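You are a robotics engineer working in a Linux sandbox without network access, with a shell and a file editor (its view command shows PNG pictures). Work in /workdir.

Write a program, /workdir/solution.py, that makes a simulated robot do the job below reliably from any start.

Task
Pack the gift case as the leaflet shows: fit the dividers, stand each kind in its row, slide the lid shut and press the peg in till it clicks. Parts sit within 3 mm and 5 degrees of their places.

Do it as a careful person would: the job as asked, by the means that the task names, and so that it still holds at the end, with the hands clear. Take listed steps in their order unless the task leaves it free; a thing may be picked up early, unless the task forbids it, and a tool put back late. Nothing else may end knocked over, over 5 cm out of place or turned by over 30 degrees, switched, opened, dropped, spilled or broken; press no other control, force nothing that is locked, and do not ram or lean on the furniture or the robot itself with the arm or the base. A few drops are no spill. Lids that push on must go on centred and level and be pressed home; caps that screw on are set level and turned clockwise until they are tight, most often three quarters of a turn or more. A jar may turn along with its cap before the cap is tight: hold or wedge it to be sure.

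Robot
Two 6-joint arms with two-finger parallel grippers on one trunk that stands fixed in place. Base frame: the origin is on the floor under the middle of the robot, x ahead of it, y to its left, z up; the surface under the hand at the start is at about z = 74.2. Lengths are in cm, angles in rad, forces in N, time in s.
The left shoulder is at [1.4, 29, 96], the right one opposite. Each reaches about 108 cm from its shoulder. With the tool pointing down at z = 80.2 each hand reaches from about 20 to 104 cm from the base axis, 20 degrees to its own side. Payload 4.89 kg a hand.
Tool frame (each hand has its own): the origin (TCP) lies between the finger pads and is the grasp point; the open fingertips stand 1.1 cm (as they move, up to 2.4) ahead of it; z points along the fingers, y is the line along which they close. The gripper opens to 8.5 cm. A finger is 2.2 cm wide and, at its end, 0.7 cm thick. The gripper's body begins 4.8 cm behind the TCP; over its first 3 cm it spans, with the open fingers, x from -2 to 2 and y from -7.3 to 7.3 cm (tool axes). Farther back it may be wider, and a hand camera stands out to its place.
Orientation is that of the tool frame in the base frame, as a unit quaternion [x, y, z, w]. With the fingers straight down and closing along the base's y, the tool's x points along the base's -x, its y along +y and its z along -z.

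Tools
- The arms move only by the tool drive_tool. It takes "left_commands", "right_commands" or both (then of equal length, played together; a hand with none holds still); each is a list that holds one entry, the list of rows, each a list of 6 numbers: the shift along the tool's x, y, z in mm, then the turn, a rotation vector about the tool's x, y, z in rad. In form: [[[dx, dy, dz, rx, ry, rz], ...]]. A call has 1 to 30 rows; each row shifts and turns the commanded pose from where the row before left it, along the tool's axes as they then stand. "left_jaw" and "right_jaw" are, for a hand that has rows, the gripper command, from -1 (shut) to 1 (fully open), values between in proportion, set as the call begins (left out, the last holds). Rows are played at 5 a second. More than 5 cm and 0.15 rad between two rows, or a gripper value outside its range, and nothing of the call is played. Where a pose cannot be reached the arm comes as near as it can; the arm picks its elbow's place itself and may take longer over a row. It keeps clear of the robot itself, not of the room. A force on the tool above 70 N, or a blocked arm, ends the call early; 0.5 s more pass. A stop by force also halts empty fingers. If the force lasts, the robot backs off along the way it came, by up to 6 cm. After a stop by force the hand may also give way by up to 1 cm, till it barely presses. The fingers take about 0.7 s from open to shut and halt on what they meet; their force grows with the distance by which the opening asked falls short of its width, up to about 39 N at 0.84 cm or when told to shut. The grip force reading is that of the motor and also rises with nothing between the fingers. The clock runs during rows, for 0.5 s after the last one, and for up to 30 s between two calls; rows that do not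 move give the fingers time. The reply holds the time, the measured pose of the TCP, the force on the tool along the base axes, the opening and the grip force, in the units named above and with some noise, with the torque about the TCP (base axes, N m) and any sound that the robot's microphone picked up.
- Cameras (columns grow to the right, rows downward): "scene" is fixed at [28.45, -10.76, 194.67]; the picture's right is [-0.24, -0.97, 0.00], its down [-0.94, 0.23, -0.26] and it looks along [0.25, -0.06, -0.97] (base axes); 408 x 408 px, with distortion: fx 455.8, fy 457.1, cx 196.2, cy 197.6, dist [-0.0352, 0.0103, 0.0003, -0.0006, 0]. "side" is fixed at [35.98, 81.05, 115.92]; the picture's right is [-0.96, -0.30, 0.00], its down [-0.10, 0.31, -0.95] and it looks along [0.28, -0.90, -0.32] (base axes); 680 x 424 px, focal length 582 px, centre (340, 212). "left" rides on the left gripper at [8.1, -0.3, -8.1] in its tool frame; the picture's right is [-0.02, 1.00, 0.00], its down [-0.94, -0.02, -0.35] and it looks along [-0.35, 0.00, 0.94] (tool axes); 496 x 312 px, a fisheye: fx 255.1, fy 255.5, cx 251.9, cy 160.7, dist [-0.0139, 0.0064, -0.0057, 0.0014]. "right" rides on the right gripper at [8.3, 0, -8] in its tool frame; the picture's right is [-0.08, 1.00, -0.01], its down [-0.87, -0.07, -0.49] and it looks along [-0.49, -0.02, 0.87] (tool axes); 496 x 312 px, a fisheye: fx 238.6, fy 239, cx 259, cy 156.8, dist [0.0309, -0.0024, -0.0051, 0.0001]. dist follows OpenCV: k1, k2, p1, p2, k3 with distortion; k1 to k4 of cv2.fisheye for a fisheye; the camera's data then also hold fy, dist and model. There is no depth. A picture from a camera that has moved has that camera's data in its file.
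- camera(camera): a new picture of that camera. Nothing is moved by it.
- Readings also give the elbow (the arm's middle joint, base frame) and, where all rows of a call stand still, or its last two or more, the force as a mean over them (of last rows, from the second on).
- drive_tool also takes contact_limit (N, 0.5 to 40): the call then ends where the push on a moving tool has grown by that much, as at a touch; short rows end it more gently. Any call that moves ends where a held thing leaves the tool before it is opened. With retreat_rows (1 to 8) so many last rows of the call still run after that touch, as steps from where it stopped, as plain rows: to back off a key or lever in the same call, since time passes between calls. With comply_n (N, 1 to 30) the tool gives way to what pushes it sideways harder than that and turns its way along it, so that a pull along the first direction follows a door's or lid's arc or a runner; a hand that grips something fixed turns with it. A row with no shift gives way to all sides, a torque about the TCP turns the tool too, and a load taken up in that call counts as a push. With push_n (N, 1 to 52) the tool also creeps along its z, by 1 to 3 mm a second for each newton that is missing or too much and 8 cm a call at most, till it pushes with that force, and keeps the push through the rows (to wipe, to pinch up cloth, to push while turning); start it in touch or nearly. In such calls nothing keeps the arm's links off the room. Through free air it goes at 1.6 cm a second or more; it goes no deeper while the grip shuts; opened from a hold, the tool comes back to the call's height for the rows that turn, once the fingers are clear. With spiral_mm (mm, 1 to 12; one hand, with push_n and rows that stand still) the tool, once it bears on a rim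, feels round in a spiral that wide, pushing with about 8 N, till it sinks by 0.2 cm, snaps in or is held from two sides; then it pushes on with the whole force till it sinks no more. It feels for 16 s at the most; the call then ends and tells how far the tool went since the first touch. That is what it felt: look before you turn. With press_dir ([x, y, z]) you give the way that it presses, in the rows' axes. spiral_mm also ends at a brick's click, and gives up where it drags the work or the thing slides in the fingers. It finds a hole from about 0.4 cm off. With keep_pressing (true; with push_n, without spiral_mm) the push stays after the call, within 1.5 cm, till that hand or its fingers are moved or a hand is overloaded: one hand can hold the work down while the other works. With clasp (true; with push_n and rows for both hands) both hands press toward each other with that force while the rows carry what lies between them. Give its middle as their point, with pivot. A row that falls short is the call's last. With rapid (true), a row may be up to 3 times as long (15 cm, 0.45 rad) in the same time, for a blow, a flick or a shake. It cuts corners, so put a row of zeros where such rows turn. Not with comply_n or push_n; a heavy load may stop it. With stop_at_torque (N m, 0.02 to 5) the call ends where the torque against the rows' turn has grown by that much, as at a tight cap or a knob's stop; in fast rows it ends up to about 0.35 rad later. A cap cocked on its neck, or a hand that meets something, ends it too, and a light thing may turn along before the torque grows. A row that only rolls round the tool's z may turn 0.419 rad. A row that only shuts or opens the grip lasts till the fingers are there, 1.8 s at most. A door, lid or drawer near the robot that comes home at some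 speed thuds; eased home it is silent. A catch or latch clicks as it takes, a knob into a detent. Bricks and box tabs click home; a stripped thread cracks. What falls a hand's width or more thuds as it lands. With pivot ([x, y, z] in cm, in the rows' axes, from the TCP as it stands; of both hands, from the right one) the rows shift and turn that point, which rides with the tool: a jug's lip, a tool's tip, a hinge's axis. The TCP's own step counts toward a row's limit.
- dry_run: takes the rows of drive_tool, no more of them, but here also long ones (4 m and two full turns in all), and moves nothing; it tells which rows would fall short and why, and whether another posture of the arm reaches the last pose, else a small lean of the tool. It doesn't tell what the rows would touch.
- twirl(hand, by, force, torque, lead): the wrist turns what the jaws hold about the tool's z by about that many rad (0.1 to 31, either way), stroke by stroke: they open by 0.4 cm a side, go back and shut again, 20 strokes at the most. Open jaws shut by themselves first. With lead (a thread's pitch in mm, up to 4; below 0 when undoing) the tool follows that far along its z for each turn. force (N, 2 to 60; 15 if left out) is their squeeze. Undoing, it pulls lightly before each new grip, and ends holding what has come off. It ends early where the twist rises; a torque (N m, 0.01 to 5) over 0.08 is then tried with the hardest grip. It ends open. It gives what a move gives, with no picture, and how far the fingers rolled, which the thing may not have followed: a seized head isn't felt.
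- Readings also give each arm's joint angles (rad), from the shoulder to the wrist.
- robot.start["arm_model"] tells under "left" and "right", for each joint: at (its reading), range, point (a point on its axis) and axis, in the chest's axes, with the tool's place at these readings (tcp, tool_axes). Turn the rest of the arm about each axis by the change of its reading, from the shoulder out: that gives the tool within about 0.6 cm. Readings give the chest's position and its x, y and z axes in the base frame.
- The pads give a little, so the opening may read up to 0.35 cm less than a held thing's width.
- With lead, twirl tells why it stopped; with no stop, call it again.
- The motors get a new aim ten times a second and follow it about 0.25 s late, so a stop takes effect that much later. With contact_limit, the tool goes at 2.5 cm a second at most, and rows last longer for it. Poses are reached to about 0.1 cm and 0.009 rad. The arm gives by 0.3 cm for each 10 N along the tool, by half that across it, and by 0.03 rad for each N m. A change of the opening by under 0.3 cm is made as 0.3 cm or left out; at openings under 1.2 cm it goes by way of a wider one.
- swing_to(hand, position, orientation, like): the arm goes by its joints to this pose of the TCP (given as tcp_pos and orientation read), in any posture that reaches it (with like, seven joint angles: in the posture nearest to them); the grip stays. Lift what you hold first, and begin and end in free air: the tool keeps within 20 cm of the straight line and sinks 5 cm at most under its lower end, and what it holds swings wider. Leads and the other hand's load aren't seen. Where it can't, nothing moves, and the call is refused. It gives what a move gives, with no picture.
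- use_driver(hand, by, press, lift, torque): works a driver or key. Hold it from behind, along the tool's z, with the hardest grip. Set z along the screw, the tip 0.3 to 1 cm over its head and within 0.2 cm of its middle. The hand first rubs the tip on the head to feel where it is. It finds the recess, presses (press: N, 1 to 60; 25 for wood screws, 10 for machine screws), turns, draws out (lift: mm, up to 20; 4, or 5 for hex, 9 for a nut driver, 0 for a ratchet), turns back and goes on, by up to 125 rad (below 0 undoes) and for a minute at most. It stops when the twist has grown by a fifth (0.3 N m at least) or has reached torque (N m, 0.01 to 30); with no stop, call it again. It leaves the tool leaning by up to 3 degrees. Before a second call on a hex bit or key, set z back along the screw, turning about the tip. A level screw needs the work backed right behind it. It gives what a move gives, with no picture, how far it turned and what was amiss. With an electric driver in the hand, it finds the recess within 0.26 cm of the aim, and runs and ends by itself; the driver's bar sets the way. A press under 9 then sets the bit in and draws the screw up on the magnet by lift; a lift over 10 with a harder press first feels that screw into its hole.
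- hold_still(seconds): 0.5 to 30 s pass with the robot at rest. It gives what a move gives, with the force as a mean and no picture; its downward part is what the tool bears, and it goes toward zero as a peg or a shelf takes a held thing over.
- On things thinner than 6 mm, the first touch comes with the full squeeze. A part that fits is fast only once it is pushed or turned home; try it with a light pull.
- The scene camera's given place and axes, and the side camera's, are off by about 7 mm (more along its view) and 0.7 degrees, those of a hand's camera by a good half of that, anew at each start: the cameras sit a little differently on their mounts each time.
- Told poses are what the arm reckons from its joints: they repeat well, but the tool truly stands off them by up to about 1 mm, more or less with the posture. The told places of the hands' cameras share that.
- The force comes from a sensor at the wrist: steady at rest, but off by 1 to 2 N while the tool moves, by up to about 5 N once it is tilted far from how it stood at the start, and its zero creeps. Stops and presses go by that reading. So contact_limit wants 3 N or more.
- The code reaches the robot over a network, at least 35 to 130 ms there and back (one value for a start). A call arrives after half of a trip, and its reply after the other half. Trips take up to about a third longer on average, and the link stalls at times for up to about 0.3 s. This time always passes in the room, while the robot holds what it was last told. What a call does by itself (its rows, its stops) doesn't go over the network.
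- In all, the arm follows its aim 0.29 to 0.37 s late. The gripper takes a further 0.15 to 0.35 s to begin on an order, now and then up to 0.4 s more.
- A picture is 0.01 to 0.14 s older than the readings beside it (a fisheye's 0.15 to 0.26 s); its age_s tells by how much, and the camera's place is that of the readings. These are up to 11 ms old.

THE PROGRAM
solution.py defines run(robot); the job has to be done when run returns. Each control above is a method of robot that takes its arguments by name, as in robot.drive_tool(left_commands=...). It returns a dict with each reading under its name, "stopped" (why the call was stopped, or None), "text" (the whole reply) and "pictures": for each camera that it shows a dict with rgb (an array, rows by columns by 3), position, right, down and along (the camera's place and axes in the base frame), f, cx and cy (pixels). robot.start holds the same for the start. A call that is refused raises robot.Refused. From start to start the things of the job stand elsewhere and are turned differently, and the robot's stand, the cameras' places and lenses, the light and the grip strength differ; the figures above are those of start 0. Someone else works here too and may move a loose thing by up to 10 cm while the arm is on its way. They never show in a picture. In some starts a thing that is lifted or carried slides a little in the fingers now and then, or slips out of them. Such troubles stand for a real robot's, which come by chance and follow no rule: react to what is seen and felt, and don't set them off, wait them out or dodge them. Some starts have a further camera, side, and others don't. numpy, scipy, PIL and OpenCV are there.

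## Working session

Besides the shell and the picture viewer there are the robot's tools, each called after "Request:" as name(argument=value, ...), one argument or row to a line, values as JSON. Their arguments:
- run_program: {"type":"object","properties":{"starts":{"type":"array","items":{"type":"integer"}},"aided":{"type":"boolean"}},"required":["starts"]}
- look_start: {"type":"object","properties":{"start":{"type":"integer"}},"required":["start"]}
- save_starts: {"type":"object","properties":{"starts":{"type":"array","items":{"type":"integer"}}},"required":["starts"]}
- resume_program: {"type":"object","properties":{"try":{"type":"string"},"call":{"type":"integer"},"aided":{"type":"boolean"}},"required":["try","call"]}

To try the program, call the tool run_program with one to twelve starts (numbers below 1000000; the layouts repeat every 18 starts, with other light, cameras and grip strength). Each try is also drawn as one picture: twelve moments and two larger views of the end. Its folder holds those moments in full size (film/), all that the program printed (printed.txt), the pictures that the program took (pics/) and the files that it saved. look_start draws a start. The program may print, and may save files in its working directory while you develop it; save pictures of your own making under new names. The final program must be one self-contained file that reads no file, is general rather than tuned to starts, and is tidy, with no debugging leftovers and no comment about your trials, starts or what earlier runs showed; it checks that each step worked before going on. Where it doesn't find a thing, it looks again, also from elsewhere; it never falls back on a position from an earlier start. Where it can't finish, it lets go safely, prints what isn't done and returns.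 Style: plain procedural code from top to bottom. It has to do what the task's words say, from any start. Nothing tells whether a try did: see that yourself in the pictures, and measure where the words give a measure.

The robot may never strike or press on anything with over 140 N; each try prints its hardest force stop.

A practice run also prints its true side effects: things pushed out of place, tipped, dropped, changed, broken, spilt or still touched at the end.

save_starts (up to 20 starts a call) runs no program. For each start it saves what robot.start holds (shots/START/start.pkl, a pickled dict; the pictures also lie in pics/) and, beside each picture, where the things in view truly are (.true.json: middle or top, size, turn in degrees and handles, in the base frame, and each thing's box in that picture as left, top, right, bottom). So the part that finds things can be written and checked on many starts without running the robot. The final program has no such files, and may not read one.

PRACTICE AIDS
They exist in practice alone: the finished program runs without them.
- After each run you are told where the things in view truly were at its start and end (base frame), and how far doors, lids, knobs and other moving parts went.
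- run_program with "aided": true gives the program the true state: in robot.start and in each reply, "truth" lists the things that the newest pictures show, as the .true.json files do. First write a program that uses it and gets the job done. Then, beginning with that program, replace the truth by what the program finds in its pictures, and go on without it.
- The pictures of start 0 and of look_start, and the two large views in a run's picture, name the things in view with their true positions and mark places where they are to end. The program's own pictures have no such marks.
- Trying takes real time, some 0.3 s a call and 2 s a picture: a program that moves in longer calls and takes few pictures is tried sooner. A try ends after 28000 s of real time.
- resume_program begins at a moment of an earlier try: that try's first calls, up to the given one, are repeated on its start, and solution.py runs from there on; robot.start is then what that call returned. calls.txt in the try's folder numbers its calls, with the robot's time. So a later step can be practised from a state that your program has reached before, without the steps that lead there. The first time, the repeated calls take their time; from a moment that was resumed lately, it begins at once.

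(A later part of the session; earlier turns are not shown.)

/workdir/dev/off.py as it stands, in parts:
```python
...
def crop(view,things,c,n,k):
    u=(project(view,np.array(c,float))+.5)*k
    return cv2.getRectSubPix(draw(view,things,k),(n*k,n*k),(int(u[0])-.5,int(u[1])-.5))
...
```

Request:
run_program(
  starts=[1028,1030,1031,1035,1036,1037,1038,1040,1041,1043],
)

```text
start 1028: the program ran to its end; ended at 1033 s after 555 calls; force stops 0; side effects: none; picture: runs/043_start1028/film.png
truly, at the start (base frame, cm): pine gift case middle [74.2, -7.0, 78.8], turned -90.0 degrees; long divider middle [76.2, 23.9, 76.3], turned 63.0 degrees; short divider middle [82.4, 20.8, 76.3], turned 63.0 degrees; long divider middle [79.3, 22.4, 76.3], turned 63.0 degrees; short divider middle [85.4, 19.2, 76.3], turned 63.0 degrees; small oil bottle middle [68.7, 23.7, 77.5], turned 39.0 degrees; small oil bottle middle [58.2, 27.2, 77.5], turned 169.0 degrees; small oil bottle middle [51.5, -20.1, 77.5], turned -19.0 degrees; small honey jar middle [54.9, -49.7, 77.2], turned -15.0 degrees; small honey jar middle [81.4, 38.9, 77.2], turned -136.0 degrees; small honey jar middle [51.5, -10.2, 77.2], turned 46.0 degrees; round paprika tin middle [64.4, 10.5, 77.2], turned -127.0 degrees; round paprika tin middle [57.9, 4.1, 77.2], turned -92.0 degrees; round paprika tin middle [47.0, -34.0, 77.2], turned -112.0 degrees; sliding lid middle [79.6, -39.8, 74.6], turned 51.0 degrees; red locking peg middle [61.5, -30.7, 74.1], turned 152.0 degrees
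truly, at the end (base frame, cm): pine gift case middle [74.2, -7.0, 78.8], turned -90.0 degrees; long divider middle [77.6, -6.7, 76.5], turned 90.0 degrees; short divider middle [74.3, -3.1, 76.5], turned 0.0 degrees; long divider middle [71.0, -6.7, 76.5], turned 90.0 degrees; short divider middle [74.3, -10.3, 76.5], turned 1.0 degrees; small oil bottle middle [80.7, -6.6, 78.3], turned 24.0 degrees; small oil bottle middle [80.8, -13.8, 78.3], turned 94.0 degrees; small oil bottle middle [80.8, 0.4, 78.3], turned 10.0 degrees; small honey jar middle [74.4, -13.9, 78.0], turned 45.0 degrees; small honey jar middle [74.3, -6.6, 78.0], turned -136.0 degrees; small honey jar middle [74.2, 0.6, 78.0], turned -18.0 degrees; round paprika tin middle [67.6, -6.7, 78.0], turned -76.0 degrees; round paprika tin middle [67.7, -14.0, 78.0], turned -21.0 degrees; round paprika tin middle [67.6, 0.5, 78.0], turned -153.0 degrees; sliding lid middle [74.3, -7.6, 84.3], turned -90.0 degrees; red locking peg middle [74.3, -18.2, 83.3], turned -98.0 degrees

start 1030: the program ran to its end; ended at 967 s after 522 calls; force stops 0; side effects: none; picture: runs/043_start1030/film.png
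truly, at the start (base frame, cm): pine gift case middle [73.2, 9.8, 79.5], turned -86.0 degrees; long divider middle [74.5, 38.7, 77.2], turned 133.0 degrees; short divider middle [79.2, 43.1, 77.2], turned 133.0 degrees; long divider middle [76.9, 40.9, 77.2], turned 133.0 degrees; short divider middle [81.6, 45.4, 77.2], turned 133.0 degrees; small oil bottle middle [55.3, 2.7, 78.2], turned 83.0 degrees; small oil bottle middle [50.7, 24.3, 78.2], turned -67.0 degrees; small oil bottle middle [66.8, -13.8, 78.2], turned 171.0 degrees; small honey jar middle [49.5, 40.6, 78.0], turned 161.0 degrees; small honey jar middle [58.4, -20.6, 78.0], turned -5.0 degrees; small honey jar middle [87.5, 12.4, 78.0], turned 115.0 degrees; round paprika tin middle [53.9, 33.6, 78.0], turned 12.0 degrees; round paprika tin middle [89.5, 2.3, 78.0], turned 79.0 degrees; round paprika tin middle [55.2, -4.3, 78.0], turned 119.0 degrees; sliding lid middle [89.2, -22.9, 75.6], turned -73.0 degrees; red locking peg middle [70.6, -35.1, 75.1], turned -166.0 degrees
truly, at the end (base frame, cm): pine gift case middle [73.3, 9.8, 79.5], turned -86.0 degrees; long divider middle [70.1, 9.9, 77.4], turned 94.0 degrees; short divider middle [73.0, 13.5, 77.4], turned -176.0 degrees; long divider middle [76.3, 10.3, 77.4], turned 94.0 degrees; short divider middle [73.4, 6.7, 77.4], turned -176.0 degrees; small oil bottle middle [79.9, 3.8, 79.0], turned 11.0 degrees; small oil bottle middle [79.0, 17.1, 79.0], turned -28.0 degrees; small oil bottle middle [79.6, 10.5, 79.0], turned -160.0 degrees; small honey jar middle [73.0, 16.9, 78.8], turned 89.0 degrees; small honey jar middle [73.6, 3.3, 78.8], turned -1.0 degrees; small honey jar middle [73.3, 10.1, 78.8], turned 118.0 degrees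; round paprika tin middle [66.7, 16.4, 78.8], turned -24.0 degrees; round paprika tin middle [67.1, 9.7, 78.8], turned 93.0 degrees; round paprika tin middle [67.4, 2.9, 78.8], turned 163.0 degrees; sliding lid middle [73.2, 9.2, 84.7], turned -86.0 degrees; red locking peg middle [74.0, -0.8, 83.8], turned -94.0 degrees

start 1031: the program ran to its end; ended at 1205 s after 640 calls; force stops 0; side effects: none; picture: runs/043_start1031/film.png
truly, at the start (base frame, cm): pine gift case middle [78.3, -13.9, 80.2], turned 175.0 degrees; long divider middle [82.2, 17.5, 77.9], turned 89.0 degrees; short divider middle [88.7, 17.4, 77.9], turned 89.0 degrees; long divider middle [85.5, 17.4, 77.9], turned 89.0 degrees; short divider middle [91.9, 17.4, 77.9], turned 89.0 degrees; small oil bottle middle [73.7, 3.5, 78.9], turned -134.0 degrees; small oil bottle middle [74.3, 17.6, 78.9], turned 49.0 degrees; small oil bottle middle [57.8, -49.1, 78.9], turned -11.0 degrees; small honey jar middle [61.1, -34.0, 78.7], turned -149.0 degrees; small honey jar middle [54.3, -31.1, 78.7], turned 173.0 degrees; small honey jar middle [75.6, 28.9, 78.7], turned 45.0 degrees; round paprika tin middle [102.6, 5.6, 78.7], turned -180.0 degrees; round paprika tin middle [60.9, -2.1, 78.7], turned -37.0 degrees; round paprika tin middle [58.6, -22.6, 78.7], turned -97.0 degrees; sliding lid middle [88.7, -41.4, 76.3], turned 2.0 degrees; red locking peg middle [68.3, -40.0, 75.8], turned -105.0 degrees
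truly, at the end (base frame, cm): pine gift case middle [78.3, -13.9, 80.2], turned 175.0 degrees; long divider middle [78.9, -10.8, 78.1], turned 175.0 degrees; short divider middle [82.1, -14.2, 78.1], turned 85.0 degrees; long divider middle [78.4, -17.0, 78.1], turned 175.0 degrees; short divider middle [75.3, -13.6, 78.1], turned 85.0 degrees; small oil bottle middle [71.3, -19.5, 79.7], turned -39.0 degrees; small oil bottle middle [78.1, -20.2, 79.7], turned 94.0 degrees; small oil bottle middle [84.7, -20.7, 79.7], turned -66.0 degrees; small honey jar middle [71.8, -13.3, 79.5], turned 157.0 degrees; small honey jar middle [85.4, -14.6, 79.5], turned 138.0 degrees; small honey jar middle [78.7, -13.9, 79.5], turned 25.0 degrees; round paprika tin middle [79.1, -7.9, 79.5], turned -87.0 degrees; round paprika tin middle [72.4, -7.1, 79.5], turned -92.0 degrees; round paprika tin middle [85.9, -8.3, 79.5], turned -53.0 degrees; sliding lid middle [77.8, -13.9, 85.4], turned 175.0 degrees; red locking peg middle [67.8, -13.0, 84.5], turned -178.0 degrees
Trying again: the jar is not where it was.
Trying again: the tin has slipped out of the fingers.

start 1035: the program ran to its end; ended at 1554 s after 783 calls; force stops 0; side effects: none; picture: runs/043_start1035/film.png
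truly, at the start (base frame, cm): pine gift case middle [89.4, 7.5, 80.1], turned 15.0 degrees; long divider middle [88.8, 38.1, 77.6], turned 75.0 degrees; short divider middle [95.3, 36.4, 77.6], turned 75.0 degrees; long divider middle [92.1, 37.2, 77.6], turned 75.0 degrees; short divider middle [98.5, 35.5, 77.6], turned 75.0 degrees; small oil bottle middle [71.2, -33.5, 78.7], turned 22.0 degrees; small oil bottle middle [81.2, -13.0, 78.7], turned -121.0 degrees; small oil bottle middle [73.7, -18.0, 78.7], turned -101.0 degrees; small honey jar middle [73.7, -9.5, 78.5], turned -52.0 degrees; small honey jar middle [76.6, 39.4, 78.5], turned -1.0 degrees; small honey jar middle [67.2, 27.1, 78.5], turned -173.0 degrees; round paprika tin middle [63.1, 38.8, 78.5], turned -115.0 degrees; round paprika tin middle [68.7, 2.0, 78.5], turned -121.0 degrees; round paprika tin middle [73.6, 54.0, 78.5], turned 153.0 degrees; sliding lid middle [104.8, -26.1, 76.0], turned -30.0 degrees; red locking peg middle [85.2, -25.0, 75.5], turned -66.0 degrees
truly, at the end (base frame, cm): pine gift case middle [76.8, 7.7, 80.1], turned 94.0 degrees; long divider middle [79.9, 7.6, 77.8], turned 94.0 degrees; short divider middle [77.0, 3.9, 77.8], turned 4.0 degrees; long divider middle [73.6, 7.2, 77.8], turned 94.0 degrees; short divider middle [76.5, 10.9, 77.8], turned -176.0 degrees; small oil bottle middle [70.9, -0.1, 79.5], turned 61.0 degrees; small oil bottle middle [70.4, 6.9, 79.5], turned -81.0 degrees; small oil bottle middle [69.9, 13.8, 79.5], turned -141.0 degrees; small honey jar middle [76.8, 7.3, 79.3], turned -50.0 degrees; small honey jar middle [76.3, 14.3, 79.3], turned -2.0 degrees; small honey jar middle [77.4, 0.2, 79.3], turned 112.0 degrees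; round paprika tin middle [83.7, 0.9, 79.3], turned -151.0 degrees; round paprika tin middle [83.1, 7.8, 79.3], turned -115.0 degrees; round paprika tin middle [82.8, 14.8, 79.3], turned -122.0 degrees; sliding lid middle [76.7, 8.3, 85.4], turned 94.0 degrees; red locking peg middle [76.0, 18.6, 84.4], turned 85.0 degrees
Trying again: the bottle has slipped out of the fingers.
Trying again: the jar is not where it was.
Trying again: the lid has slipped out of the fingers.

start 1036: the program ran to its end; ended at 1262 s after 708 calls; force stops 0; side effects: none; picture: runs/043_start1036/film.png
truly, at the start (base frame, cm): pine gift case middle [67.3, -41.1, 78.7], turned -126.0 degrees; long divider middle [80.4, -14.1, 76.4], turned 39.0 degrees; short divider middle [84.5, -19.1, 76.4], turned 39.0 degrees; long divider middle [82.4, -16.6, 76.4], turned 39.0 degrees; short divider middle [86.5, -21.7, 76.4], turned 39.0 degrees; small oil bottle middle [29.6, -64.0, 77.5], turned 29.0 degrees; small oil bottle middle [92.7, -40.9, 77.5], turned 38.0 degrees; small oil bottle middle [46.3, -40.3, 77.5], turned -128.0 degrees; small honey jar middle [47.8, -53.9, 77.2], turned -154.0 degrees; small honey jar middle [101.0, -33.5, 77.2], turned 135.0 degrees; small honey jar middle [72.2, -7.4, 77.2], turned 56.0 degrees; round paprika tin middle [52.0, -31.4, 77.2], turned 105.0 degrees; round paprika tin middle [104.6, -18.6, 77.2], turned 27.0 degrees; round paprika tin middle [83.4, 7.8, 77.2], turned -135.0 degrees; sliding lid middle [62.9, -74.6, 74.8], turned 145.0 degrees; red locking peg middle [44.2, -46.7, 74.3], turned -4.0 degrees
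truly, at the end (base frame, cm): pine gift case middle [67.3, -41.1, 78.7], turned -126.0 degrees; long divider middle [65.0, -39.1, 76.6], turned 54.0 degrees; short divider middle [69.4, -38.2, 76.6], turned -36.0 degrees; long divider middle [70.0, -42.8, 76.6], turned 54.0 degrees; short divider middle [65.5, -43.7, 76.6], turned -36.0 degrees; small oil bottle middle [68.5, -50.1, 78.2], turned -54.0 degrees; small oil bottle middle [72.5, -44.6, 78.2], turned 73.0 degrees; small oil bottle middle [76.4, -39.1, 78.2], turned -92.0 degrees; small honey jar middle [71.5, -35.3, 78.0], turned -65.0 degrees; small honey jar middle [67.5, -40.9, 78.0], turned 132.0 degrees; small honey jar middle [63.5, -46.4, 78.0], turned 90.0 degrees; round paprika tin middle [66.5, -31.8, 78.0], turned 30.0 degrees; round paprika tin middle [62.4, -37.1, 78.0], turned 130.0 degrees; round paprika tin middle [58.6, -42.8, 78.0], turned -26.0 degrees; sliding lid middle [67.0, -41.6, 83.9], turned -126.0 degrees; red locking peg middle [61.1, -49.7, 83.0], turned -130.0 degrees
Trying again: the jar has slipped out of the fingers.
Trying again: the tin has slipped out of the fingers.

start 1037: the program ran to its end; ended at 1045 s after 564 calls; force stops 0; side effects: none; picture: runs/043_start1037/film.png
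truly, at the start (base frame, cm): pine gift case middle [69.0, 1.1, 79.8], turned -80.0 degrees; long divider middle [72.4, 34.0, 77.4], turned 88.0 degrees; short divider middle [79.2, 33.7, 77.4], turned 88.0 degrees; long divider middle [75.8, 33.8, 77.4], turned -92.0 degrees; short divider middle [82.5, 33.6, 77.4], turned 88.0 degrees; small oil bottle middle [51.3, 14.4, 78.4], turned 35.0 degrees; small oil bottle middle [51.2, 40.4, 78.4], turned -84.0 degrees; small oil bottle middle [59.8, -31.8, 78.4], turned -160.0 degrees; small honey jar middle [84.1, 14.6, 78.2], turned -18.0 degrees; small honey jar middle [71.9, -42.8, 78.2], turned 39.0 degrees; small honey jar middle [55.0, 26.8, 78.2], turned 60.0 degrees; round paprika tin middle [64.3, 19.3, 78.2], turned 37.0 degrees; round paprika tin middle [54.7, -15.6, 78.2], turned 123.0 degrees; round paprika tin middle [57.9, -23.8, 78.2], turned -135.0 degrees; sliding lid middle [99.8, -22.4, 75.7], turned -73.0 degrees; red locking peg middle [68.1, -18.3, 75.2], turned -33.0 degrees
truly, at the end (base frame, cm): pine gift case middle [69.0, 1.1, 79.8], turned -80.0 degrees; long divider middle [65.8, 0.8, 77.6], turned 100.0 degrees; short divider middle [68.4, 4.9, 77.6], turned 10.0 degrees; long divider middle [72.2, 1.9, 77.6], turned -80.0 degrees; short divider middle [69.7, -2.1, 77.6], turned 10.0 degrees; small oil bottle middle [75.3, 2.5, 79.2], turned 35.0 degrees; small oil bottle middle [74.1, 9.4, 79.2], turned -53.0 degrees; small oil bottle middle [76.6, -4.5, 79.2], turned 175.0 degrees; small honey jar middle [68.9, 1.4, 79.0], turned -18.0 degrees; small honey jar middle [70.2, -5.7, 79.0], turned -16.0 degrees; small honey jar middle [67.8, 8.4, 79.0], turned -10.0 degrees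; round paprika tin middle [62.5, 0.3, 79.0], turned 92.0 degrees; round paprika tin middle [63.8, -6.7, 79.0], turned -171.0 degrees; round paprika tin middle [61.3, 7.1, 79.0], turned -165.0 degrees; sliding lid middle [69.2, 0.5, 85.2], turned -80.0 degrees; red locking peg middle [71.0, -9.8, 84.2], turned -70.0 degrees

start 1038: the program ran to its end; ended at 1055 s after 568 calls; force stops 0; side effects: none; picture: runs/043_start1038/film.png
truly, at the start (base frame, cm): pine gift case middle [80.5, 8.2, 80.1], turned 111.0 degrees; long divider middle [65.1, 42.1, 77.6], turned 94.0 degrees; short divider middle [72.0, 42.6, 77.6], turned 94.0 degrees; long divider middle [68.5, 42.4, 77.6], turned 94.0 degrees; short divider middle [75.4, 42.9, 77.6], turned 94.0 degrees; small oil bottle middle [50.1, 33.7, 78.7], turned 54.0 degrees; small oil bottle middle [61.3, 22.1, 78.7], turned 15.0 degrees; small oil bottle middle [57.0, 38.8, 78.7], turned 32.0 degrees; small honey jar middle [62.7, 4.9, 78.5], turned -63.0 degrees; small honey jar middle [47.2, 47.9, 78.5], turned -39.0 degrees; small honey jar middle [53.8, 12.7, 78.5], turned 13.0 degrees; round paprika tin middle [69.6, -8.4, 78.5], turned 4.0 degrees; round paprika tin middle [58.1, -0.3, 78.5], turned 165.0 degrees; round paprika tin middle [68.2, -34.7, 78.5], turned 104.0 degrees; sliding lid middle [95.8, -22.3, 75.9], turned -94.0 degrees; red locking peg middle [76.5, -11.1, 75.4], turned -147.0 degrees
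truly, at the end (base frame, cm): pine gift case middle [80.5, 8.2, 80.1], turned 111.0 degrees; long divider middle [83.7, 9.1, 77.8], turned 111.0 degrees; short divider middle [82.0, 4.6, 77.8], turned 21.0 degrees; long divider middle [77.6, 6.7, 77.8], turned 111.0 degrees; short divider middle [79.3, 11.2, 77.8], turned 21.0 degrees; small oil bottle middle [76.9, -1.2, 79.5], turned 56.0 degrees; small oil bottle middle [74.4, 5.6, 79.5], turned 32.0 degrees; small oil bottle middle [71.8, 12.2, 79.5], turned 8.0 degrees; small honey jar middle [80.6, 7.9, 79.3], turned -67.0 degrees; small honey jar middle [83.3, 1.2, 79.3], turned -98.0 degrees; small honey jar middle [78.1, 14.6, 79.3], turned 14.0 degrees; round paprika tin middle [84.1, 16.9, 79.3], turned 70.0 degrees; round paprika tin middle [89.4, 3.6, 79.3], turned 151.0 degrees; round paprika tin middle [86.9, 10.3, 79.3], turned 125.0 degrees; sliding lid middle [80.2, 8.7, 85.6], turned 111.0 degrees; red locking peg middle [76.4, 18.6, 84.6], turned 121.0 degrees

start 1040: the program ran to its end; ended at 1043 s after 559 calls; force stops 0; side effects: none; picture: runs/043_start1040/film.png
truly, at the start (base frame, cm): pine gift case middle [64.7, 5.8, 79.0], turned -108.0 degrees; long divider middle [72.2, 32.6, 76.5], turned 63.0 degrees; short divider middle [78.3, 29.5, 76.5], turned 63.0 degrees; long divider middle [75.2, 31.1, 76.5], turned 63.0 degrees; short divider middle [81.3, 28.0, 76.5], turned 63.0 degrees; small oil bottle middle [47.5, 3.3, 77.6], turned 173.0 degrees; small oil bottle middle [47.7, -32.0, 77.6], turned 130.0 degrees; small oil bottle middle [57.8, -15.4, 77.6], turned 35.0 degrees; small honey jar middle [60.3, 32.0, 77.4], turned -120.0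 degrees; small honey jar middle [53.7, -25.5, 77.4], turned -21.0 degrees; small honey jar middle [50.7, 25.0, 77.4], turned -42.0 degrees; round paprika tin middle [61.1, 25.4, 77.4], turned 78.0 degrees; round paprika tin middle [82.1, 5.2, 77.4], turned -145.0 degrees; round paprika tin middle [49.9, 34.1, 77.4], turned -96.0 degrees; sliding lid middle [82.4, -27.2, 74.8], turned 98.0 degrees; red locking peg middle [67.9, -31.6, 74.3], turned -20.0 degrees
truly, at the end (base frame, cm): pine gift case middle [64.7, 5.8, 79.0], turned -108.0 degrees; long divider middle [61.7, 7.1, 76.7], turned 72.0 degrees; short divider middle [66.0, 9.5, 76.7], turned -19.0 degrees; long divider middle [67.9, 5.0, 76.7], turned 72.0 degrees; short divider middle [63.7, 2.6, 76.7], turned -19.0 degrees; small oil bottle middle [73.3, 10.8, 78.4], turned -155.0 degrees; small oil bottle middle [68.9, -2.8, 78.4], turned 112.0 degrees; small oil bottle middle [71.1, 4.0, 78.4], turned 63.0 degrees; small honey jar middle [64.8, 6.2, 78.2], turned -124.0 degrees; small honey jar middle [67.2, 12.9, 78.2], turned 40.0 degrees; small honey jar middle [62.6, -0.6, 78.2], turned 4.0 degrees; round paprika tin middle [56.3, 1.5, 78.2], turned -180.0 degrees; round paprika tin middle [58.6, 8.2, 78.2], turned -169.0 degrees; round paprika tin middle [60.9, 15.0, 78.2], turned 160.0 degrees; sliding lid middle [64.5, 5.2, 84.5], turned -108.0 degrees; red locking peg middle [61.2, -4.8, 83.4], turned -117.0 degrees
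Trying again: the bottle is not where it was.

start 1041: the program ran to its end; ended at 1296 s after 656 calls; force stops 0; side effects: none; picture: runs/043_start1041/film.png
truly, at the start (base frame, cm): pine gift case middle [83.2, -14.7, 79.6], turned -3.0 degrees; long divider middle [87.5, 10.0, 77.1], turned 71.0 degrees; short divider middle [94.1, 7.7, 77.1], turned 71.0 degrees; long divider middle [90.8, 8.8, 77.1], turned 71.0 degrees; short divider middle [97.4, 6.5, 77.1], turned 71.0 degrees; small oil bottle middle [91.3, 27.9, 78.2], turned -97.0 degrees; small oil bottle middle [62.6, -12.4, 78.2], turned -130.0 degrees; small oil bottle middle [68.6, -33.1, 78.2], turned 150.0 degrees; small honey jar middle [66.3, 15.4, 77.9], turned -85.0 degrees; small honey jar middle [58.0, -23.2, 77.9], turned -39.0 degrees; small honey jar middle [75.5, 3.7, 77.9], turned 62.0 degrees; round paprika tin middle [63.1, -41.7, 77.9], turned 22.0 degrees; round paprika tin middle [64.1, 0.2, 77.9], turned -117.0 degrees; round paprika tin middle [59.3, -54.2, 77.9], turned 141.0 degrees; sliding lid middle [84.6, -50.8, 75.3], turned -169.0 degrees; red locking peg middle [59.4, -34.1, 74.8], turned 151.0 degrees
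truly, at the end (base frame, cm): pine gift case middle [75.5, -12.6, 79.6], turned -59.0 degrees; long divider middle [72.5, -14.0, 77.3], turned -60.0 degrees; short divider middle [73.5, -9.1, 77.3], turned 30.0 degrees; long divider middle [78.3, -10.6, 77.3], turned -59.0 degrees; short divider middle [77.3, -15.5, 77.3], turned 31.0 degrees; small oil bottle middle [84.8, -15.4, 79.0], turned -132.0 degrees; small oil bottle middle [81.3, -8.9, 79.0], turned -125.0 degrees; small oil bottle middle [77.4, -2.6, 79.0], turned 170.0 degrees; small honey jar middle [75.3, -12.4, 78.8], turned -84.0 degrees; small honey jar middle [71.5, -6.0, 78.8], turned -84.0 degrees; small honey jar middle [79.0, -18.7, 78.8], turned 62.0 degrees; round paprika tin middle [73.3, -22.1, 78.8], turned 107.0 degrees; round paprika tin middle [69.5, -15.7, 78.8], turned 164.0 degrees; round paprika tin middle [65.9, -9.3, 78.8], turned 167.0 degrees; sliding lid middle [75.8, -13.1, 85.2], turned -59.0 degrees; red locking peg middle [81.3, -22.5, 84.2], turned -69.0 degrees

start 1043: the program ran to its end; ended at 1187 s after 643 calls; force stops 0; side effects: none; picture: runs/043_start1043/film.png
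truly, at the start (base frame, cm): pine gift case middle [61.0, 14.5, 79.9], turned -71.0 degrees; long divider middle [59.5, 39.6, 77.5], turned 108.0 degrees; short divider middle [65.5, 42.3, 77.5], turned 108.0 degrees; long divider middle [62.7, 40.7, 77.5], turned 108.0 degrees; short divider middle [69.0, 42.7, 77.5], turned 108.0 degrees; small oil bottle middle [50.6, 31.4, 78.5], turned -163.0 degrees; small oil bottle middle [63.7, -6.4, 78.5], turned 174.0 degrees; small oil bottle middle [37.9, 51.6, 78.5], turned -43.0 degrees; small honey jar middle [48.8, -0.2, 78.3], turned -8.0 degrees; small honey jar middle [62.8, -28.2, 78.3], turned 8.0 degrees; small honey jar middle [46.3, 9.7, 78.3], turned 32.0 degrees; round paprika tin middle [59.4, 60.2, 78.3], turned 6.0 degrees; round paprika tin middle [76.4, 43.1, 78.3], turned -156.0 degrees; round paprika tin middle [45.7, 40.1, 78.3], turned 78.0 degrees; sliding lid middle [95.3, -2.5, 75.8], turned -9.0 degrees; red locking peg middle [57.1, -12.9, 75.3], turned -101.0 degrees
truly, at the end (base frame, cm): pine gift case middle [61.0, 14.5, 79.9], turned -71.0 degrees; long divider middle [58.0, 13.7, 77.7], turned 109.0 degrees; short divider middle [59.9, 18.1, 77.7], turned -161.0 degrees; long divider middle [64.0, 15.8, 77.7], turned 109.0 degrees; short divider middle [62.1, 11.4, 77.7], turned -162.0 degrees; small oil bottle middle [64.7, 23.3, 79.3], turned -100.0 degrees; small oil bottle middle [67.0, 16.8, 79.3], turned -158.0 degrees; small oil bottle middle [69.1, 10.3, 79.3], turned -125.0 degrees; small honey jar middle [63.1, 8.2, 79.1], turned -50.0 degrees; small honey jar middle [61.0, 14.8, 79.1], turned 7.0 degrees; small honey jar middle [58.7, 21.3, 79.1], turned -34.0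 degrees; round paprika tin middle [57.3, 6.3, 79.1], turned 90.0 degrees; round paprika tin middle [54.9, 12.7, 79.1], turned -27.0 degrees; round paprika tin middle [52.7, 19.3, 79.1], turned 77.0 degrees; sliding lid middle [61.2, 14.0, 85.2], turned -71.0 degrees; red locking peg middle [64.5, 4.2, 84.2], turned -63.0 degrees
Trying again: the bottle is not where it was.
Trying again: the tin has slipped out of the fingers.
```

```bash
cd /workdir
cat > dev/t55.py <<'EOF'
import numpy as np
SC=[1.0485,1.0095,1.0005,1.0427,0.9416,0.9399,0.9926,1.0127,0.926,0.9738,0.9429,0.9843,0.9998,1.0611,0.9939,1.0178,1.07,0.9639]
# case x y yaw | L S L S | bottles | jars | tins | lid | peg
D={1028:"74.2 -7.0 -90 77.6 -6.7 74.3 -3.1 71.0 -6.7 74.3 -10.3 80.7 -6.6 80.8 -13.8 80.8 0.4 74.4 -13.9 74.3 -6.6 74.2 0.6 67.6 -6.7 67.7 -14.0 67.6 0.5 74.3 -7.6 74.3 -18.2",
1030:"73.3 9.8 -86 70.1 9.9 73.0 13.5 76.3 10.3 73.4 6.7 79.9 3.8 79.0 17.1 79.6 10.5 73.0 16.9 73.6 3.3 73.3 10.1 66.7 16.4 67.1 9.7 67.4 2.9 73.2 9.2 74.0 -0.8",
1031:"78.3 -13.9 175 78.9 -10.8 82.1 -14.2 78.4 -17.0 75.3 -13.6 71.3 -19.5 78.1 -20.2 84.7 -20.7 71.8 -13.3 85.4 -14.6 78.7 -13.9 79.1 -7.9 72.4 -7.1 85.9 -8.3 77.8 -13.9 67.8 -13.0",
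1035:"76.8 7.7 94 79.9 7.6 77.0 3.9 73.6 7.2 76.5 10.9 70.9 -0.1 70.4 6.9 69.9 13.8 76.8 7.3 76.3 14.3 77.4 0.2 83.7 0.9 83.1 7.8 82.8 14.8 76.7 8.3 76.0 18.6",
1036:"67.3 -41.1 -126 65.0 -39.1 69.4 -38.2 70.0 -42.8 65.5 -43.7 68.5 -50.1 72.5 -44.6 76.4 -39.1 71.5 -35.3 67.5 -40.9 63.5 -46.4 66.5 -31.8 62.4 -37.1 58.6 -42.8 67.0 -41.6 61.1 -49.7",
1037:"69.0 1.1 -80 65.8 0.8 68.4 4.9 72.2 1.9 69.7 -2.1 75.3 2.5 74.1 9.4 76.6 -4.5 68.9 1.4 70.2 -5.7 67.8 8.4 62.5 0.3 63.8 -6.7 61.3 7.1 69.2 0.5 71.0 -9.8",
1038:"80.5 8.2 111 83.7 9.1 82.0 4.6 77.6 6.7 79.3 11.2 76.9 -1.2 74.4 5.6 71.8 12.2 80.6 7.9 83.3 1.2 78.1 14.6 84.1 16.9 89.4 3.6 86.9 10.3 80.2 8.7 76.4 18.6",
1040:"64.7 5.8 -108 61.7 7.1 66.0 9.5 67.9 5.0 63.7 2.6 73.3 10.8 68.9 -2.8 71.1 4.0 64.8 6.2 67.2 12.9 62.6 -0.6 56.3 1.5 58.6 8.2 60.9 15.0 64.5 5.2 61.2 -4.8",
1041:"75.5 -12.6 -59.4 72.5 -14.0 73.5 -9.1 78.3 -10.6 77.3 -15.5 84.8 -15.4 81.3 -8.9 77.4 -2.6 75.3 -12.4 71.5 -6.0 79.0 -18.7 73.3 -22.1 69.5 -15.7 65.9 -9.3 75.8 -13.1 81.3 -22.5",
1043:"61.0 14.5 -71 58.0 13.7 59.9 18.1 64.0 15.8 62.1 11.4 64.7 23.3 67.0 16.8 69.1 10.3 63.1 8.2 61.0 14.8 58.7 21.3 57.3 6.3 54.9 12.7 52.7 19.3 61.2 14.0 64.5 4.2"}
for n,s in D.items():
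    v=np.array(s.split(),float); k=SC[n%18]; a=np.radians(v[2]); R=np.array([[np.cos(a),-np.sin(a)],[np.sin(a),np.cos(a)]])
    P=(v[3:].reshape(-1,2)-v[:2])@R+[.312*k,0]
    S=[[(0,3.3),(0,-3.3)],[(3.6,0),(-3.6,0)]]*2+[[(x,y) for x in(-7.2,0,7.2)] for y in(6.6,0,-6.6) for _ in range(3)]+[[(.87,0)],[(11.5,0)]]
    E=np.array([min((p-k*np.array(q) for q in Q),key=np.linalg.norm) for p,Q in zip(P,S)]); e=np.linalg.norm(E,axis=1)
    print(n,'div %.2f'%e[:4].max(),'goods',e[4:13].round(2),'lid %.2f peg %.2f'%tuple(e[13:]),'worst',E[4+e[4:13].argmax()].round(2))
EOF
python3 dev/t55.py; ls runs/043_start1031 runs/043_start1031/film; python3 - <<'EOF'
from PIL import Image
import glob
fs=sorted(glob.glob('/workdir/runs/043_*/film.png'))
W=Image.new('RGB',(1600,640))
for i,f in enumerate(fs):
    im=Image.open(f); w,h=im.size
    W.paste(im.crop((100,600,540,h)).resize((320,320)),(i%5*320,i//5*320))
W.save('/workdir/v/end043.png')
EOF
```

```text
1028 div 0.10 goods [0.14 0.09 0.12 0.2  0.13 0.08 0.01 0.15 0.02] lid 0.11 peg 0.10 worst [0.01 0.2 ]
1030 div 0.12 goods [0.06 0.19 0.12 0.2  0.16 0.02 0.1  0.05 0.15] lid 0.16 peg 0.10 worst [-0.03  0.2 ]
1031 div 0.14 goods [0.02 0.11 0.09 0.06 0.11 0.11 0.16 0.06 0.04] lid 0.05 peg 0.03 worst [0.02 0.16]
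1035 div 0.13 goods [0.05 0.05 0.14 0.1  0.1  0.22 0.05 0.14 0.07] lid 0.08 peg 0.05 worst [-0.21 -0.08]
1036 div 0.11 goods [0.09 0.08 0.12 0.08 0.05 0.05 0.11 0.11 0.18] lid 0.07 peg 0.07 worst [-0.01  0.18]
1037 div 0.14 goods [0.05 0.11 0.06 0.05 0.13 0.09 0.06 0.02 0.15] lid 0.12 peg 0.10 worst [ 0.15 -0.04]
1038 div 0.11 goods [0.13 0.08 0.1  0.01 0.11 0.07 0.13 0.07 0.13] lid 0.10 peg 0.10 worst [0.02 0.13]
1040 div 0.10 goods [0.09 0.1  0.09 0.11 0.19 0.11 0.19 0.09 0.15] lid 0.08 peg 0.07 worst [-0.06  0.18]
1041 div 0.10 goods [0.19 0.18 0.01 0.08 0.11 0.1  0.05 0.07 0.16] lid 0.02 peg 0.10 worst [ 0.13 -0.14]
1043 div 0.13 goods [0.12 0.1  0.08 0.07 0.1  0.07 0.21 0.02 0.08] lid 0.03 peg 0.10 worst [-0.09  0.19]
runs/043_start1031:
calls.txt
film
film.png
pics
printed.txt
solution.py

runs/043_start1031/film:
00_0s.png
01_32s.png
02_80s.png
03_141s.png
04_202s.png
05_316s.png
06_438s.png
07_675s.png
08_789s.png
09_907s.png
10_1081s.png
11_1205s.png
```

View /workdir/v/end043.png

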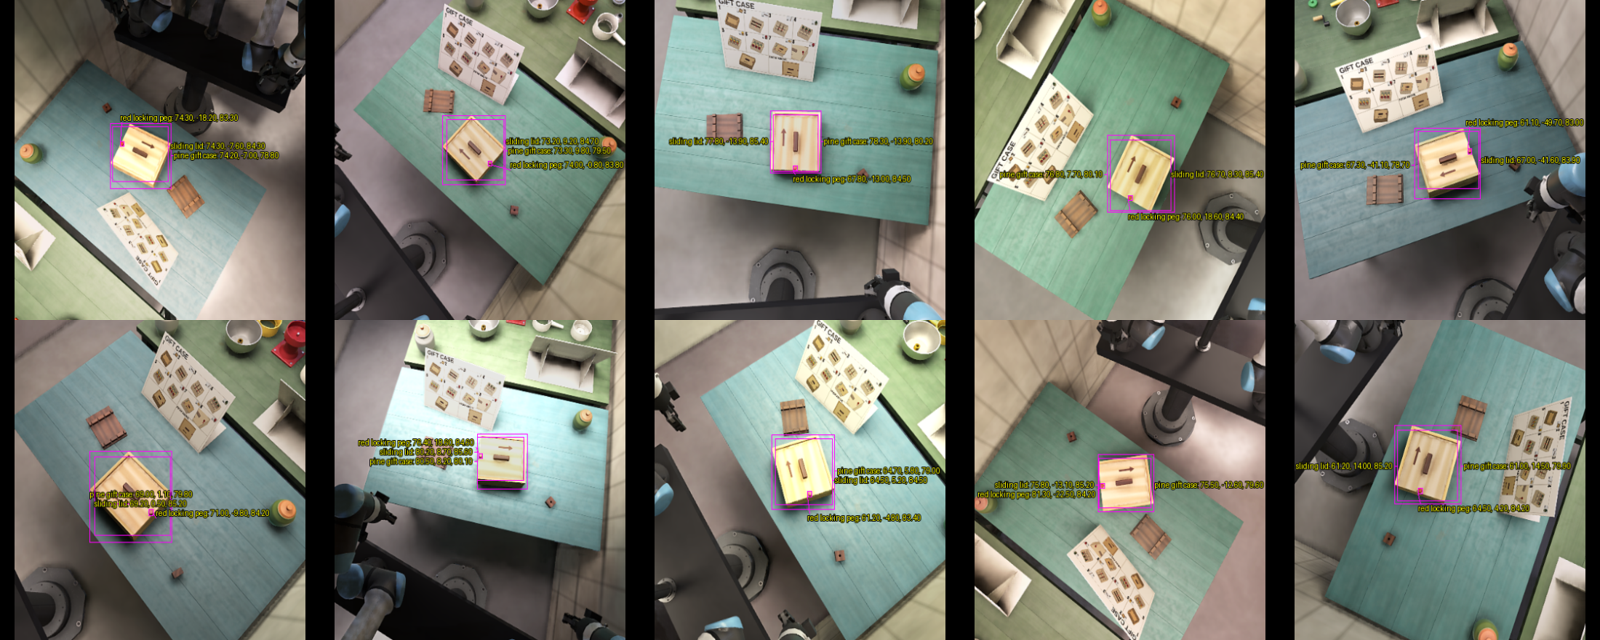

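```bash
cd /workdir && cmp solution.py runs/043_start1043/solution.py && echo same; grep -n -E "^(import|from) |print\(|open\(" solution.py; cat runs/043_*/printed.txt
```

```text
same
5:from collections import Counter
6:from contextlib import suppress
7:from dataclasses import make_dataclass
8:from functools import lru_cache
9:from itertools import islice
10:from types import SimpleNamespace
12:import cv2
13:import numpy as np
14:from scipy.optimize import least_squares
15:from scipy.spatial import ConvexHull
16:from scipy.spatial.transform import Rotation
2124:            print("Trying again: %s." % trouble)
2140:            print("While tidying up: %s." % trouble)
2149:        print("Stopped: %s. Not done: %s." % (trouble, ", ".join([kind for kind, _ in open_seats()] + ["locking"])))
Trying again: the jar is not where it was.
Trying again: the tin has slipped out of the fingers.
Trying again: the bottle has slipped out of the fingers.
Trying again: the jar is not where it was.
Trying again: the lid has slipped out of the fingers.
Trying again: the jar has slipped out of the fingers.
Trying again: the tin has slipped out of the fingers.
Trying again: the bottle is not where it was.
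Trying again: the bottle is not where it was.
Trying again: the tin has slipped out of the fingers.
```

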